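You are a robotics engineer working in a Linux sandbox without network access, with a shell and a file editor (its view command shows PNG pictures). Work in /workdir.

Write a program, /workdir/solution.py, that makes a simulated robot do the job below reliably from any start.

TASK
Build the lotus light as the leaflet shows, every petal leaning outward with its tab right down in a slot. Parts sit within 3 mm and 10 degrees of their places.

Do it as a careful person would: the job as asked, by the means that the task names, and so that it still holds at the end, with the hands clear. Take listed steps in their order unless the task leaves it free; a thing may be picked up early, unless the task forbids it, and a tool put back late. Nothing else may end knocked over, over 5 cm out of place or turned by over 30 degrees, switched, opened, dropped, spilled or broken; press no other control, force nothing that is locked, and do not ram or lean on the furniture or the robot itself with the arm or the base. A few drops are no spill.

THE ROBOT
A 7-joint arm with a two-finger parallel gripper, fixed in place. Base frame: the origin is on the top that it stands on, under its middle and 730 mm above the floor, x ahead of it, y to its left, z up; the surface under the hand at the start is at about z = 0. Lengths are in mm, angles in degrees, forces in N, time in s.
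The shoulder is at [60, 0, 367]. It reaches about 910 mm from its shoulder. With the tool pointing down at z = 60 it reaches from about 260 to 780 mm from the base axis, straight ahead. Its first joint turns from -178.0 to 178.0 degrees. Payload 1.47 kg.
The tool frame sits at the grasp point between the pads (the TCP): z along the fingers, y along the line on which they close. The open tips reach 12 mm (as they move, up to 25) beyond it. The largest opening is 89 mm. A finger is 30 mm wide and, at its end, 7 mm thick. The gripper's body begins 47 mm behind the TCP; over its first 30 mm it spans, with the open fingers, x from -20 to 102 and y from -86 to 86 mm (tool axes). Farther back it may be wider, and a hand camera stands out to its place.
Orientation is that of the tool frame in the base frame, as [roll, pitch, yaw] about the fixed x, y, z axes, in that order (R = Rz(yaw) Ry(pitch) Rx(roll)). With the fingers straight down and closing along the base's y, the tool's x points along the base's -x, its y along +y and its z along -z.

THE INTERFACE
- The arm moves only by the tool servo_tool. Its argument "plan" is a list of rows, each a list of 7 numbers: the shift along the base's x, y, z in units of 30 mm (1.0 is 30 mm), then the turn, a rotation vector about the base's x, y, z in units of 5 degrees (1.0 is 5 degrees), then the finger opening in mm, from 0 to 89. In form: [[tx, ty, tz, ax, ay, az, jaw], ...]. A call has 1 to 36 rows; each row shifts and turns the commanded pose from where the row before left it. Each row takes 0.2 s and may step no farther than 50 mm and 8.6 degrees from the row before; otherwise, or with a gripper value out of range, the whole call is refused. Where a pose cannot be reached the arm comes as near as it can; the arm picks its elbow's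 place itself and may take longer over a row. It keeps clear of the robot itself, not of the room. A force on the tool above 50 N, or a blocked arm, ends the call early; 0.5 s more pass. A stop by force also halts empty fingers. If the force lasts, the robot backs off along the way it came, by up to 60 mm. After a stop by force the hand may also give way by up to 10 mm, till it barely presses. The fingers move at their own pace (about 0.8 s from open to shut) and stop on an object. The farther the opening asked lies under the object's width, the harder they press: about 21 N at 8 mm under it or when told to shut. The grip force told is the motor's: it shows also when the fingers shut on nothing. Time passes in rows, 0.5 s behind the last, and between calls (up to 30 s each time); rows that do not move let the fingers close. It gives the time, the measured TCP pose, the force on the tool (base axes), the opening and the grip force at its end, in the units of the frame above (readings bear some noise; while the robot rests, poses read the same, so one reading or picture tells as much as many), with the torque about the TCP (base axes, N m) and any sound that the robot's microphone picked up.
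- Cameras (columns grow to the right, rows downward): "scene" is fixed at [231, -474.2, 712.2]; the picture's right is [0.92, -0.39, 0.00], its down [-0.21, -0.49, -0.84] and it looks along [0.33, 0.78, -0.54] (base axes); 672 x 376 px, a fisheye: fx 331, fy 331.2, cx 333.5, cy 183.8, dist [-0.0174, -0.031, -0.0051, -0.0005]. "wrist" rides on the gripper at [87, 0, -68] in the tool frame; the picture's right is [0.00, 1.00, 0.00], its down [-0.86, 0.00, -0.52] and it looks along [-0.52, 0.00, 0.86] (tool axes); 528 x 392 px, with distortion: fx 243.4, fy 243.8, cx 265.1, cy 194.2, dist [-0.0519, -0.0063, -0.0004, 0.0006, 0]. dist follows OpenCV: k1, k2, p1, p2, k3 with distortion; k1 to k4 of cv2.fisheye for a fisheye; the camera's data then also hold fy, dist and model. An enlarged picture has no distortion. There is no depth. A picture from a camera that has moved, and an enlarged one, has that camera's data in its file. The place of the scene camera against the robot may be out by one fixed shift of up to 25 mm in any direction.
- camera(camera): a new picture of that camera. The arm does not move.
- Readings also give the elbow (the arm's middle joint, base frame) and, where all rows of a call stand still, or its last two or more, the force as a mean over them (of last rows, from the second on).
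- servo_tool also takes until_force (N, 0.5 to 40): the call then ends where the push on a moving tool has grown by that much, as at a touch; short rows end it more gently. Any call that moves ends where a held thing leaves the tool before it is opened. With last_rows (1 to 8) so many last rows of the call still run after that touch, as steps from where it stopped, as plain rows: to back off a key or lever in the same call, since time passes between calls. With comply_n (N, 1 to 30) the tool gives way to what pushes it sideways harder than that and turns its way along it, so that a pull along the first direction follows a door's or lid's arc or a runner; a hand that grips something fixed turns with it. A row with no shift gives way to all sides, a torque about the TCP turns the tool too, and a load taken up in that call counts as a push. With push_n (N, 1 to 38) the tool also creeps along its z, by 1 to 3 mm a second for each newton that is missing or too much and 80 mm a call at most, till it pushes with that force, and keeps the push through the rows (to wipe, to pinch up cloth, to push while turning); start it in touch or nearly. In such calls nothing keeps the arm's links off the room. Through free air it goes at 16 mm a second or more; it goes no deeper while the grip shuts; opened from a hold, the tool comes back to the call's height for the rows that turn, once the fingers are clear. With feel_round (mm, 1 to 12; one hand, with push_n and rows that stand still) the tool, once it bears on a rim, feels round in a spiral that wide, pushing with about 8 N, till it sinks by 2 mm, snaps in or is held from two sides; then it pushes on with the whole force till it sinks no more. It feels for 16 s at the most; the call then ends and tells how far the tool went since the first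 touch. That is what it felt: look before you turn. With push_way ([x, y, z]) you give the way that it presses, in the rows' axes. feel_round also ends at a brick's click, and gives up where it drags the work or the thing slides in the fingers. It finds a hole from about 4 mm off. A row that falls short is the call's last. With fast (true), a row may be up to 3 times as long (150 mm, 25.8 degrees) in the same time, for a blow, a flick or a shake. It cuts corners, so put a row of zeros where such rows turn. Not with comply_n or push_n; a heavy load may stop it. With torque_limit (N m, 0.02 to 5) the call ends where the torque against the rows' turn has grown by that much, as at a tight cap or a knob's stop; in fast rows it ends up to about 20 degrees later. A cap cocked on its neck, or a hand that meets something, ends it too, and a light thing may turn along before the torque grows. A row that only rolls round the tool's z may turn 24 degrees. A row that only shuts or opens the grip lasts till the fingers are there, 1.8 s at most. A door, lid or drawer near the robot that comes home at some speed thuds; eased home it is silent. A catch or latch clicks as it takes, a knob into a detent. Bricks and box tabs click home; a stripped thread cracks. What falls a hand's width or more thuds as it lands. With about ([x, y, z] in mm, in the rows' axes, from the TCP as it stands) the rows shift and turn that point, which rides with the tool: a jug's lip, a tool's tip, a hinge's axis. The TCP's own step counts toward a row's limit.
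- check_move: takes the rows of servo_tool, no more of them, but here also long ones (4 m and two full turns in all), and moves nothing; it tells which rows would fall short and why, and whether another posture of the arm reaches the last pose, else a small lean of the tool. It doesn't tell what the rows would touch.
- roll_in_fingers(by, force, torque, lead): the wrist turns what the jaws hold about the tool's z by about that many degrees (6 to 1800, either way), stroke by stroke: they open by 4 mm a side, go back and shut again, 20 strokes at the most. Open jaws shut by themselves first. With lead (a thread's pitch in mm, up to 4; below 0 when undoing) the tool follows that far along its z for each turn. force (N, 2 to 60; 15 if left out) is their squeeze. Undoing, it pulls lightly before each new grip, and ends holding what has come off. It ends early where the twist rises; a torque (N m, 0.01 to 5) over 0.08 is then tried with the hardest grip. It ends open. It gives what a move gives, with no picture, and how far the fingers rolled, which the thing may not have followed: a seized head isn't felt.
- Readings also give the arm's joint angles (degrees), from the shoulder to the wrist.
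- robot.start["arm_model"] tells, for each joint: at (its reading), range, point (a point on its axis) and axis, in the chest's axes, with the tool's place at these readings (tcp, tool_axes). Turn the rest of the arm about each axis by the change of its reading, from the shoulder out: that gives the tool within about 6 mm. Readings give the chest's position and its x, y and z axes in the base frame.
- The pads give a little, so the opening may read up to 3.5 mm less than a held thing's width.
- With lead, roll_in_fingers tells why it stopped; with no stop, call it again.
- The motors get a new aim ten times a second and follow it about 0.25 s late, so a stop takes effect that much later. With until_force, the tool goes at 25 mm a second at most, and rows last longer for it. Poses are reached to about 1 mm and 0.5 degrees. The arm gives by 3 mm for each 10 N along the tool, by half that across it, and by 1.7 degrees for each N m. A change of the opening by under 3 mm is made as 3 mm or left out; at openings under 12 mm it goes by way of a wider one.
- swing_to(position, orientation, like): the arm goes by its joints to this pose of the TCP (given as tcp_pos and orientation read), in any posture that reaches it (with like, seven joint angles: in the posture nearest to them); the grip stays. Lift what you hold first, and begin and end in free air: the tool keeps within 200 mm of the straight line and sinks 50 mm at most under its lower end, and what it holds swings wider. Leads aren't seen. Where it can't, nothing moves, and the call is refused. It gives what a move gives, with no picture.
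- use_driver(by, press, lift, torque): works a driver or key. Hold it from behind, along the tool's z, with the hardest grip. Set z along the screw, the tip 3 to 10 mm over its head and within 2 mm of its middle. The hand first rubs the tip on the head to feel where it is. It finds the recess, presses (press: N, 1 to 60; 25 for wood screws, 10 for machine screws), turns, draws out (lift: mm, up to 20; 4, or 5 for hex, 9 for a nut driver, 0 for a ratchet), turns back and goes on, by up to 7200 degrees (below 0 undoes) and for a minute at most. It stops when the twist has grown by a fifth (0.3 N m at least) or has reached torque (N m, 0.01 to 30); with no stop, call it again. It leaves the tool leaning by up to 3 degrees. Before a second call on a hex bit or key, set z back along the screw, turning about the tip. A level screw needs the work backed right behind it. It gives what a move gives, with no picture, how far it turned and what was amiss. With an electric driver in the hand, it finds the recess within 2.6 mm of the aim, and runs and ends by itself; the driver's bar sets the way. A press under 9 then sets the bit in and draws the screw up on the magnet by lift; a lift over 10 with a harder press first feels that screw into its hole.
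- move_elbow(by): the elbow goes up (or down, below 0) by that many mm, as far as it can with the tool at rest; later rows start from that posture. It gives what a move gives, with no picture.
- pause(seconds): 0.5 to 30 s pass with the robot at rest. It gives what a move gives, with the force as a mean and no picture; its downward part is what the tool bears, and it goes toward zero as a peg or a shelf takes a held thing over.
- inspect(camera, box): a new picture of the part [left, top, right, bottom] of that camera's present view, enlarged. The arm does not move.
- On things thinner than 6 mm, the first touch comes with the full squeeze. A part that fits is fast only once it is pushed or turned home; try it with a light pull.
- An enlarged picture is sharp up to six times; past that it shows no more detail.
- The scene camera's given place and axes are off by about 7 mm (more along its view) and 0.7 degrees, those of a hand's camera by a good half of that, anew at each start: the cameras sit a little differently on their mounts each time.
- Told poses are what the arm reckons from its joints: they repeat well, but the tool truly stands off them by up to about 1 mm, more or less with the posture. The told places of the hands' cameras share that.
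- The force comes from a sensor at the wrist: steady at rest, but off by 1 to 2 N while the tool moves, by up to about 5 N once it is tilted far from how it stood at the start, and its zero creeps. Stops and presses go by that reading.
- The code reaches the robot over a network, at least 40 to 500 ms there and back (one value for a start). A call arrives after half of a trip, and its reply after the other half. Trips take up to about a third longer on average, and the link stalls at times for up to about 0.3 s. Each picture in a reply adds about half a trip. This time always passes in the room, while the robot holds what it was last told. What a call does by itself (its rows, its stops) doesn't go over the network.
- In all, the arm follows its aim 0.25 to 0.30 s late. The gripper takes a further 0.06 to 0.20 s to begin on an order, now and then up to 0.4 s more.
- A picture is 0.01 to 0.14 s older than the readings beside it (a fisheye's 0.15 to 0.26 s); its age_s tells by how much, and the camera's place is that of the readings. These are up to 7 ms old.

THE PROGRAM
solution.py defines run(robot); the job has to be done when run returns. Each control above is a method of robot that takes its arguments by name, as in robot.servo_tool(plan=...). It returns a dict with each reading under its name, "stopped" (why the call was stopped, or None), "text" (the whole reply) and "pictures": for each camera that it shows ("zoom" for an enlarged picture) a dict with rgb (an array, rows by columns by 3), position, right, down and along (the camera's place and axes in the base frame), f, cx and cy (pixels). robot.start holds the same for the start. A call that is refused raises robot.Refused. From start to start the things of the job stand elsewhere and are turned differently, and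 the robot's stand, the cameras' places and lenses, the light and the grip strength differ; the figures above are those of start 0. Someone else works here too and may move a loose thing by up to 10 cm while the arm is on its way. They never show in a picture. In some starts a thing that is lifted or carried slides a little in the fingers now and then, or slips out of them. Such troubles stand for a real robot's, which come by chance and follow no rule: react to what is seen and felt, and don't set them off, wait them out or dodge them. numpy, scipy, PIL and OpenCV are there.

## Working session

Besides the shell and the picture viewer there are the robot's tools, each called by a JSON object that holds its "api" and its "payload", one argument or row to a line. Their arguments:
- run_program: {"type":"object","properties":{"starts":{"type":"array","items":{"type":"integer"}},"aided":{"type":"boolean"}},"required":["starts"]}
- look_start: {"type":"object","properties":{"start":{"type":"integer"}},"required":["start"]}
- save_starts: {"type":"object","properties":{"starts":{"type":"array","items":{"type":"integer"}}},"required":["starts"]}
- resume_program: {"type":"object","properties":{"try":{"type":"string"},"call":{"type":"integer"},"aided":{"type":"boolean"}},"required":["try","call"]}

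Start 0 reads:
t: 0.0
tcp_pos: [450.9, -105.6, 289.2]
orientation: [-180.0, 0.0, -179.9]
force: [0.0, 0.0, 0.0]
ft_torque: [0.0, 0.0, 0.0]
width: 88.7
finger_force: 0.0
joint angles: [-104.0, -54.0, 72.2, 129.7, 51.7, 79.3, 124.1]
elbow: [164.1, 209.1, 552.1]
chest position: [-0.0, 0.1, 367.0]
chest axes: [[1.0, 0.0004, 0.0], [-0.0004, 1.0, 0.0], [0.0, 0.0, 1.0]]
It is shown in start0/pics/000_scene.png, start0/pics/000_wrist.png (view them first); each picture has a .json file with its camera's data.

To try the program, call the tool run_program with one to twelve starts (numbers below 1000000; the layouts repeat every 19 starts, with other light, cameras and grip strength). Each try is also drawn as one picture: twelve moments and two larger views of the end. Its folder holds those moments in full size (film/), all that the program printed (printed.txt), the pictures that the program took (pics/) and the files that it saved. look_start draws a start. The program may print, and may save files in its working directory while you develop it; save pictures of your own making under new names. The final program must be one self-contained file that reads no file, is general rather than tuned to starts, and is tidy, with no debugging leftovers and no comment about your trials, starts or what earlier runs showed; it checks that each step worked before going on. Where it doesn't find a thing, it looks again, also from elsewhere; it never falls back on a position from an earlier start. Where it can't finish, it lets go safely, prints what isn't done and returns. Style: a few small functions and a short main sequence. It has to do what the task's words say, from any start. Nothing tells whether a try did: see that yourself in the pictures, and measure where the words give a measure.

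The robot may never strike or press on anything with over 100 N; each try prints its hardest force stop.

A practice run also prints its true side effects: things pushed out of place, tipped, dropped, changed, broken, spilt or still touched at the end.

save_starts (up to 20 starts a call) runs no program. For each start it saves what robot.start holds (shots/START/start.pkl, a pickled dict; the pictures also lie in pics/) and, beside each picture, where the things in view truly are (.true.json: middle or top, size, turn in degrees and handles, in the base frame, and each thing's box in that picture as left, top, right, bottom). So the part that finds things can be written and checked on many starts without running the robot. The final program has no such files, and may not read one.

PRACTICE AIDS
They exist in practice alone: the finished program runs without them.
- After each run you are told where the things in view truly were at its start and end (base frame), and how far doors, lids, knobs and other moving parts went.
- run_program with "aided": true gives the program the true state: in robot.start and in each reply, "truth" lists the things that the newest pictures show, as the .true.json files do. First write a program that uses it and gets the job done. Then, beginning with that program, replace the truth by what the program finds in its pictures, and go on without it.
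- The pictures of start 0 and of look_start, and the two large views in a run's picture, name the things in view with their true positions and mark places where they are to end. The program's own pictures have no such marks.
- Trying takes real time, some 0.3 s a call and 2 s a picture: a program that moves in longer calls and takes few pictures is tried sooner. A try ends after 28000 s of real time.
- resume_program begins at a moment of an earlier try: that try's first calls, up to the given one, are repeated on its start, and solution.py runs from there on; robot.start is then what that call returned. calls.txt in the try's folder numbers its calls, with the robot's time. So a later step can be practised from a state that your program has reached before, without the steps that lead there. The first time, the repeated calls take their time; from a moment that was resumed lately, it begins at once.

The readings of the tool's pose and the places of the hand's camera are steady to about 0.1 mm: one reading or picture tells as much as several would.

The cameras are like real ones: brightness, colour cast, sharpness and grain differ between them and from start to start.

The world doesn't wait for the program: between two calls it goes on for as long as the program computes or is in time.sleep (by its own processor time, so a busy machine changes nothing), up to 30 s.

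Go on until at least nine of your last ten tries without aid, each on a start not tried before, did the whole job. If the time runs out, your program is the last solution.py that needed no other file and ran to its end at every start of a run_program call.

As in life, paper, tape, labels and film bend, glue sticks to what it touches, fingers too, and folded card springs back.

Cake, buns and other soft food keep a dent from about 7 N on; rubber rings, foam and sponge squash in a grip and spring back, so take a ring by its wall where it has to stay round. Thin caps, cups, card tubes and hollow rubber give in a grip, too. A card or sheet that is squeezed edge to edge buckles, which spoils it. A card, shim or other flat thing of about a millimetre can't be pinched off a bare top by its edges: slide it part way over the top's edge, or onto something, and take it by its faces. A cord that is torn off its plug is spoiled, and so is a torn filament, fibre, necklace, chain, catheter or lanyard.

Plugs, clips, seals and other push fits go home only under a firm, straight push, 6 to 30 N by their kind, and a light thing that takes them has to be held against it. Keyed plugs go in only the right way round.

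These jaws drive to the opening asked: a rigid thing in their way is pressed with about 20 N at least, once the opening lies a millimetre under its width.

```bash
cd /workdir; ls -laR . | head -50; cat start0/pics/*.json; nproc; free -g; python3 -V
```

```text
.:
total 16
drwxr-xr-x  4 agent agent 4096 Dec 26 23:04 .
drwxr-xr-x 22 root  root  4096 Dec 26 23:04 ..
drwxr-xr-x  2 agent agent 4096 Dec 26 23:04 pics
drwxr-xr-x  3 agent agent 4096 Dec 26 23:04 start0

./pics:
total 8
drwxr-xr-x 2 agent agent 4096 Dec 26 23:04 .
drwxr-xr-x 4 agent agent 4096 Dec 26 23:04 ..

./start0:
total 12
drwxr-xr-x 3 agent agent 4096 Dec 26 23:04 .
drwxr-xr-x 4 agent agent 4096 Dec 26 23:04 ..
drwxr-xr-x 2 agent agent 4096 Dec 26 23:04 pics

./start0/pics:
total 596
drwxr-xr-x 2 agent agent   4096 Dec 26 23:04 .
drwxr-xr-x 3 agent agent   4096 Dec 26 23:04 ..
-rw-r--r-- 1 agent agent    273 Jan  1  1970 000_scene.json
-rw-r--r-- 1 agent agent 333496 Jan  1  1970 000_scene.png
-rw-r--r-- 1 agent agent    273 Jan  1  1970 000_wrist.json
-rw-r--r-- 1 agent agent 254026 Jan  1  1970 000_wrist.png
{"position": [231.0, -474.2, 712.2], "right": [0.9195, -0.3932, 0.0], "down": [-0.211, -0.4934, -0.8438], "along": [0.3317, 0.7759, -0.5367], "f": 331.0, "cx": 333.5, "cy": 183.8, "fy": 331.2, "dist": [-0.0174, -0.031, -0.0051, -0.0005], "model": "fisheye", "age_s": 0.191}{"position": [364.7, -105.7, 356.9], "right": [-0.0024, 1.0, 0.0013], "down": [0.8556, 0.0014, 0.5178], "along": [0.5178, 0.0023, -0.8556], "f": 243.4, "cx": 265.1, "cy": 194.2, "fy": 243.8, "dist": [-0.0519, -0.0063, -0.0004, 0.0006, 0], "model": "radial", "age_s": 0.038}2
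               total        used        free      shared  buff/cache   available
Mem:               3           0           3           0           0           3
Swap:              0           0           0
Python 3.13.15
```

View /workdir/start0/pics/000_scene.png

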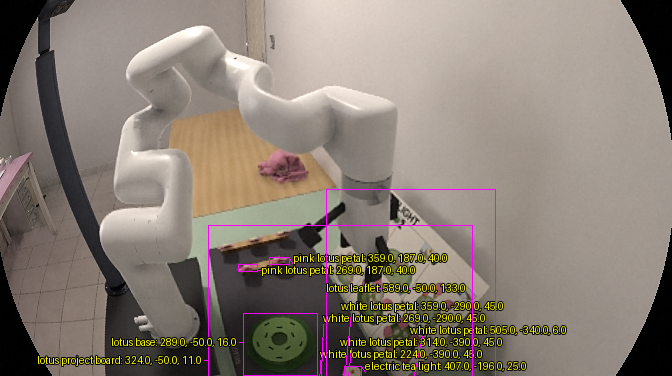

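View /workdir/start0/pics/000_wrist.png

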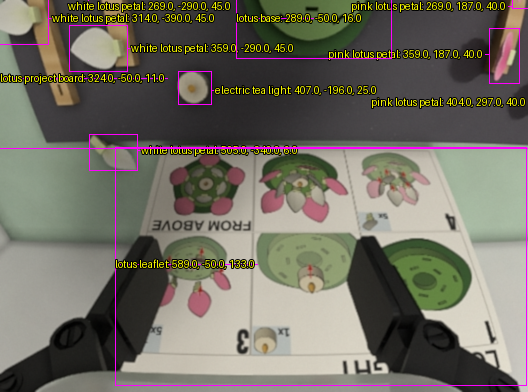

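{"api": "save_starts", "payload": {
  "starts": [0,1,2,3,4,5,6,7,8,9,10,11,12,13,14,15,16,17,18]
}}

```text
shots/0: start.pkl, pics/000_scene.true.json, pics/000_wrist.true.json
shots/1: start.pkl, pics/000_scene.true.json, pics/000_wrist.true.json
shots/2: start.pkl, pics/000_scene.true.json, pics/000_wrist.true.json
shots/3: start.pkl, pics/000_scene.true.json, pics/000_wrist.true.json
shots/4: start.pkl, pics/000_scene.true.json, pics/000_wrist.true.json
shots/5: start.pkl, pics/000_scene.true.json, pics/000_wrist.true.json
shots/6: start.pkl, pics/000_scene.true.json, pics/000_wrist.true.json
shots/7: start.pkl, pics/000_scene.true.json, pics/000_wrist.true.json
shots/8: start.pkl, pics/000_scene.true.json, pics/000_wrist.true.json
shots/9: start.pkl, pics/000_scene.true.json, pics/000_wrist.true.json
shots/10: start.pkl, pics/000_scene.true.json, pics/000_wrist.true.json
shots/11: start.pkl, pics/000_scene.true.json, pics/000_wrist.true.json
shots/12: start.pkl, pics/000_scene.true.json, pics/000_wrist.true.json
shots/13: start.pkl, pics/000_scene.true.json, pics/000_wrist.true.json
shots/14: start.pkl, pics/000_scene.true.json, pics/000_wrist.true.json
shots/15: start.pkl, pics/000_scene.true.json, pics/000_wrist.true.json
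shots/16: start.pkl, pics/000_scene.true.json, pics/000_wrist.true.json
shots/17: start.pkl, pics/000_scene.true.json, pics/000_wrist.true.json
shots/18: start.pkl, pics/000_scene.true.json, pics/000_wrist.true.json
```

{"api": "look_start", "payload": {
  "start": 1
}}

```text
t: 0.0
tcp_pos: [369.8, -212.9, 286.7]
orientation: [-180.0, 0.0, -180.0]
force: [0.0, 0.0, 0.0]
ft_torque: [0.0, 0.0, 0.0]
width: 88.8
finger_force: 0.1
joint angles: [-53.0, -16.0, 17.6, 139.7, 5.8, 55.8, 140.7]
elbow: [52.9, 36.1, 662.0]
chest position: [0.0, -0.1, 367.0]
chest axes: [[1.0, 0.0, 0.0], [0.0, 1.0, 0.0], [0.0, 0.0, 1.0]]
pictures: runs/002_start1/pics/000_scene.png, runs/002_start1/pics/000_wrist.png
```

```bash
cd /workdir; ls shots/0 shots/0/pics; cat shots/0/pics/000_scene.true.json; echo; cat shots/0/pics/000_wrist.true.json; python3 -c "
import pickle
d=pickle.load(open('shots/0/start.pkl','rb'))
for k,v in d.items():
    if k!='pictures': print(k,v)
print({k:{a:(b if a!='rgb' else b.shape) for a,b in v.items()} for k,v in d['pictures'].items()})
"; pip list 2>/dev/null
```

```text
shots/0:
pics
start.pkl

shots/0/pics:
000_scene.json
000_scene.png
000_scene.true.json
000_wrist.json
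000_wrist.png
000_wrist.true.json
{"time_s": 0.0, "things": [{"name": "electric tea light", "centre": [407.0, -196.0, 25.0], "size": [38.0, 38.0, 37.0], "yaw": -118.0, "tilt": 0, "foot_top_z": [6.0, 43.0], "box": [344, 366, 361, 383]}, {"name": "pink lotus petal", "centre": [404.0, 297.0, 40.0], "size": [52.0, 56.0, 66.0], "yaw": -90.0, "tilt": 2, "foot_top_z": [6.0, 75.0]}, {"name": "pink lotus petal", "centre": [269.0, 187.0, 40.0], "size": [52.0, 56.0, 66.0], "yaw": -90.0, "tilt": 2, "foot_top_z": [6.0, 75.0], "box": [238, 264, 257, 271]}, {"name": "pink lotus petal", "centre": [359.0, 187.0, 40.0], "size": [52.0, 56.0, 66.0], "yaw": -90.0, "tilt": 2, "foot_top_z": [6.0, 75.0], "box": [269, 257, 289, 264]}, {"name": "white lotus petal", "centre": [224.0, -390.0, 45.0], "size": [26.0, 42.0, 75.0], "yaw": -90.0, "tilt": 2, "foot_top_z": [7.0, 83.0], "box": [292, 467, 316, 479]}, {"name": "white lotus petal", "centre": [314.0, -390.0, 45.0], "size": [26.0, 42.0, 75.0], "yaw": -90.0, "tilt": 2, "foot_top_z": [7.0, 83.0], "box": [340, 453, 362, 464]}, {"name": "white lotus petal", "centre": [505.0, -340.0, 6.0], "size": [26.0, 42.0, 75.0], "yaw": 44.0, "tilt": 79, "foot_top_z": [-14.0, 26.0], "box": [410, 393, 434, 424]}, {"name": "white lotus petal", "centre": [269.0, -290.0, 45.0], "size": [26.0, 42.0, 75.0], "yaw": -90.0, "tilt": 2, "foot_top_z": [7.0, 83.0], "box": [296, 421, 319, 431]}, {"name": "white lotus petal", "centre": [359.0, -290.0, 45.0], "size": [26.0, 42.0, 75.0], "yaw": -90.0, "tilt": 2, "foot_top_z": [7.0, 83.0], "box": [341, 407, 362, 415]}, {"name": "lotus leaflet", "centre": [589.0, -50.0, 133.0], "size": [420.0, 193.0, 265.0], "yaw": -90.0, "tilt": 0, "foot_top_z": [0.0, 265.0], "box": [326, 189, 495, 387]}, {"name": "lotus project board", "centre":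 [324.0, -50.0, 11.0], "size": [800.0, 320.0, 22.0], "yaw": -90.0, "tilt": 0, "foot_top_z": [0.0, 22.0], "box": [208, 225, 472, 499]}, {"name": "lotus base", "centre": [289.0, -50.0, 16.0], "size": [165.0, 165.0, 20.0], "yaw": -90.0, "tilt": 0, "foot_top_z": [6.0, 26.0], "box": [243, 313, 317, 375]}]}
{"time_s": 0.0, "things": [{"name": "electric tea light", "centre": [407.0, -196.0, 25.0], "size": [38.0, 38.0, 37.0], "yaw": -118.0, "tilt": 0, "foot_top_z": [6.0, 43.0], "box": [178, 71, 211, 104]}, {"name": "pink lotus petal", "centre": [404.0, 297.0, 40.0], "size": [52.0, 56.0, 66.0], "yaw": -90.0, "tilt": 2, "foot_top_z": [6.0, 75.0], "box": [544, 85, 562, 122]}, {"name": "pink lotus petal", "centre": [269.0, 187.0, 40.0], "size": [52.0, 56.0, 66.0], "yaw": -90.0, "tilt": 2, "foot_top_z": [6.0, 75.0], "box": [512, -17, 533, 8]}, {"name": "pink lotus petal", "centre": [359.0, 187.0, 40.0], "size": [52.0, 56.0, 66.0], "yaw": -90.0, "tilt": 2, "foot_top_z": [6.0, 75.0], "box": [489, 28, 519, 83]}, {"name": "white lotus petal", "centre": [224.0, -390.0, 45.0], "size": [26.0, 42.0, 75.0], "yaw": -90.0, "tilt": 2, "foot_top_z": [7.0, 83.0]}, {"name": "white lotus petal", "centre": [314.0, -390.0, 45.0], "size": [26.0, 42.0, 75.0], "yaw": -90.0, "tilt": 2, "foot_top_z": [7.0, 83.0], "box": [-18, -13, 48, 44]}, {"name": "white lotus petal", "centre": [505.0, -340.0, 6.0], "size": [26.0, 42.0, 75.0], "yaw": 44.0, "tilt": 79, "foot_top_z": [-14.0, 26.0], "box": [89, 134, 137, 170]}, {"name": "white lotus petal", "centre": [269.0, -290.0, 45.0], "size": [26.0, 42.0, 75.0], "yaw": -90.0, "tilt": 2, "foot_top_z": [7.0, 83.0], "box": [68, -36, 109, -18]}, {"name": "white lotus petal", "centre": [359.0, -290.0, 45.0], "size": [26.0, 42.0, 75.0], "yaw": -90.0, "tilt": 2, "foot_top_z":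 [7.0, 83.0], "box": [69, 25, 127, 71]}, {"name": "lotus leaflet", "centre": [589.0, -50.0, 133.0], "size": [420.0, 193.0, 265.0], "yaw": -90.0, "tilt": 0, "foot_top_z": [0.0, 265.0], "box": [115, 147, 526, 385]}, {"name": "lotus project board", "centre": [324.0, -50.0, 11.0], "size": [800.0, 320.0, 22.0], "yaw": -90.0, "tilt": 0, "foot_top_z": [0.0, 22.0], "box": [-26, -8, 564, 148]}, {"name": "lotus base", "centre": [289.0, -50.0, 16.0], "size": [165.0, 165.0, 20.0], "yaw": -90.0, "tilt": 0, "foot_top_z": [6.0, 26.0], "box": [236, -45, 391, 58]}]}stopped None
text t: 0.0
tcp_pos: [450.9, -105.6, 289.2]
orientation: [-180.0, 0.0, -179.9]
force: [0.0, 0.0, 0.0]
ft_torque: [0.0, 0.0, 0.0]
width: 88.7
finger_force: 0.0
joint angles: [-104.0, -54.0, 72.2, 129.7, 51.7, 79.3, 124.1]
elbow: [164.1, 209.1, 552.1]
chest position: [-0.0, 0.1, 367.0]
chest axes: [[1.0, 0.0004, 0.0], [-0.0004, 1.0, 0.0], [0.0, 0.0, 1.0]]
t 0.0
tcp_pos [450.9, -105.6, 289.2]
orientation [-180.0, 0.0, -179.9]
force [0.0, 0.0, 0.0]
ft_torque [0.0, 0.0, 0.0]
width 88.7
finger_force 0.0
joint angles [-104.0, -54.0, 72.2, 129.7, 51.7, 79.3, 124.1]
elbow [164.1, 209.1, 552.1]
chest position [-0.0, 0.1, 367.0]
chest axes [[1.0, 0.0004, 0.0], [-0.0004, 1.0, 0.0], [0.0, 0.0, 1.0]]
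arm_model {'at': [-104.04, -54.0, 72.19, 129.69, 51.65, 79.35, 124.1], 'range': [[-175.0, 175.0], [-116.0, 118.0], [-175.0, 175.0], [-3.0, 181.0], [-175.0, 175.0], [-95.0, 178.0], [-175.0, 175.0]], 'point': [[60.0, 0.0, 0.0], [60.0, 0.0, 0.0], [117.5, 229.9, 172.3], [163.7, 208.7, 185.3], [408.0, -43.1, 169.2], [408.0, -43.1, 169.2], [450.7, -105.9, 72.2]], 'axis': [[0.0, 0.0, 1.0], [0.9701, -0.2426, 0.0], [0.1963, 0.7848, 0.5878], [0.4325, 0.4687, -0.7702], [0.5518, -0.8132, -0.185], [0.8275, 0.5614, 0.0008], [0.0006, 0.0006, -1.0]], 'slides': [False, False, False, False, False, False, False], 'tcp': [450.8, -105.9, -77.6], 'tool_axes': [[-1.0, -0.0009, -0.0006], [-0.0009, 1.0, 0.0006], [0.0006, 0.0006, -1.0]]}
{'scene': {'position': array([ 231. , -474.2,  712.2]), 'right': array([ 0.9195, -0.3932,  0.    ]), 'down': array([-0.211 , -0.4934, -0.8438]), 'along': array([ 0.3317,  0.7759, -0.5367]), 'f': 331.0, 'cx': 333.5, 'cy': 183.8, 'fy': 331.2, 'dist': array([-0.0174, -0.031 , -0.0051, -0.0005]), 'model': 'fisheye', 'age_s': 0.191, 'rgb': (376, 672, 3)}, 'wrist': {'position': array([ 364.7, -105.7,  356.9]), 'right': array([-0.0024,  1.    ,  0.0013]), 'down': array([0.8556, 0.0014, 0.5178]), 'along': array([ 0.5178,  0.0023, -0.8556]), 'f': 243.4, 'cx': 265.1, 'cy': 194.2, 'fy': 243.8, 'dist': array([-0.0519, -0.0063, -0.0004,  0.0006,  0.    ]), 'model': 'radial', 'age_s': 0.038, 'rgb': (392, 528, 3)}}
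```

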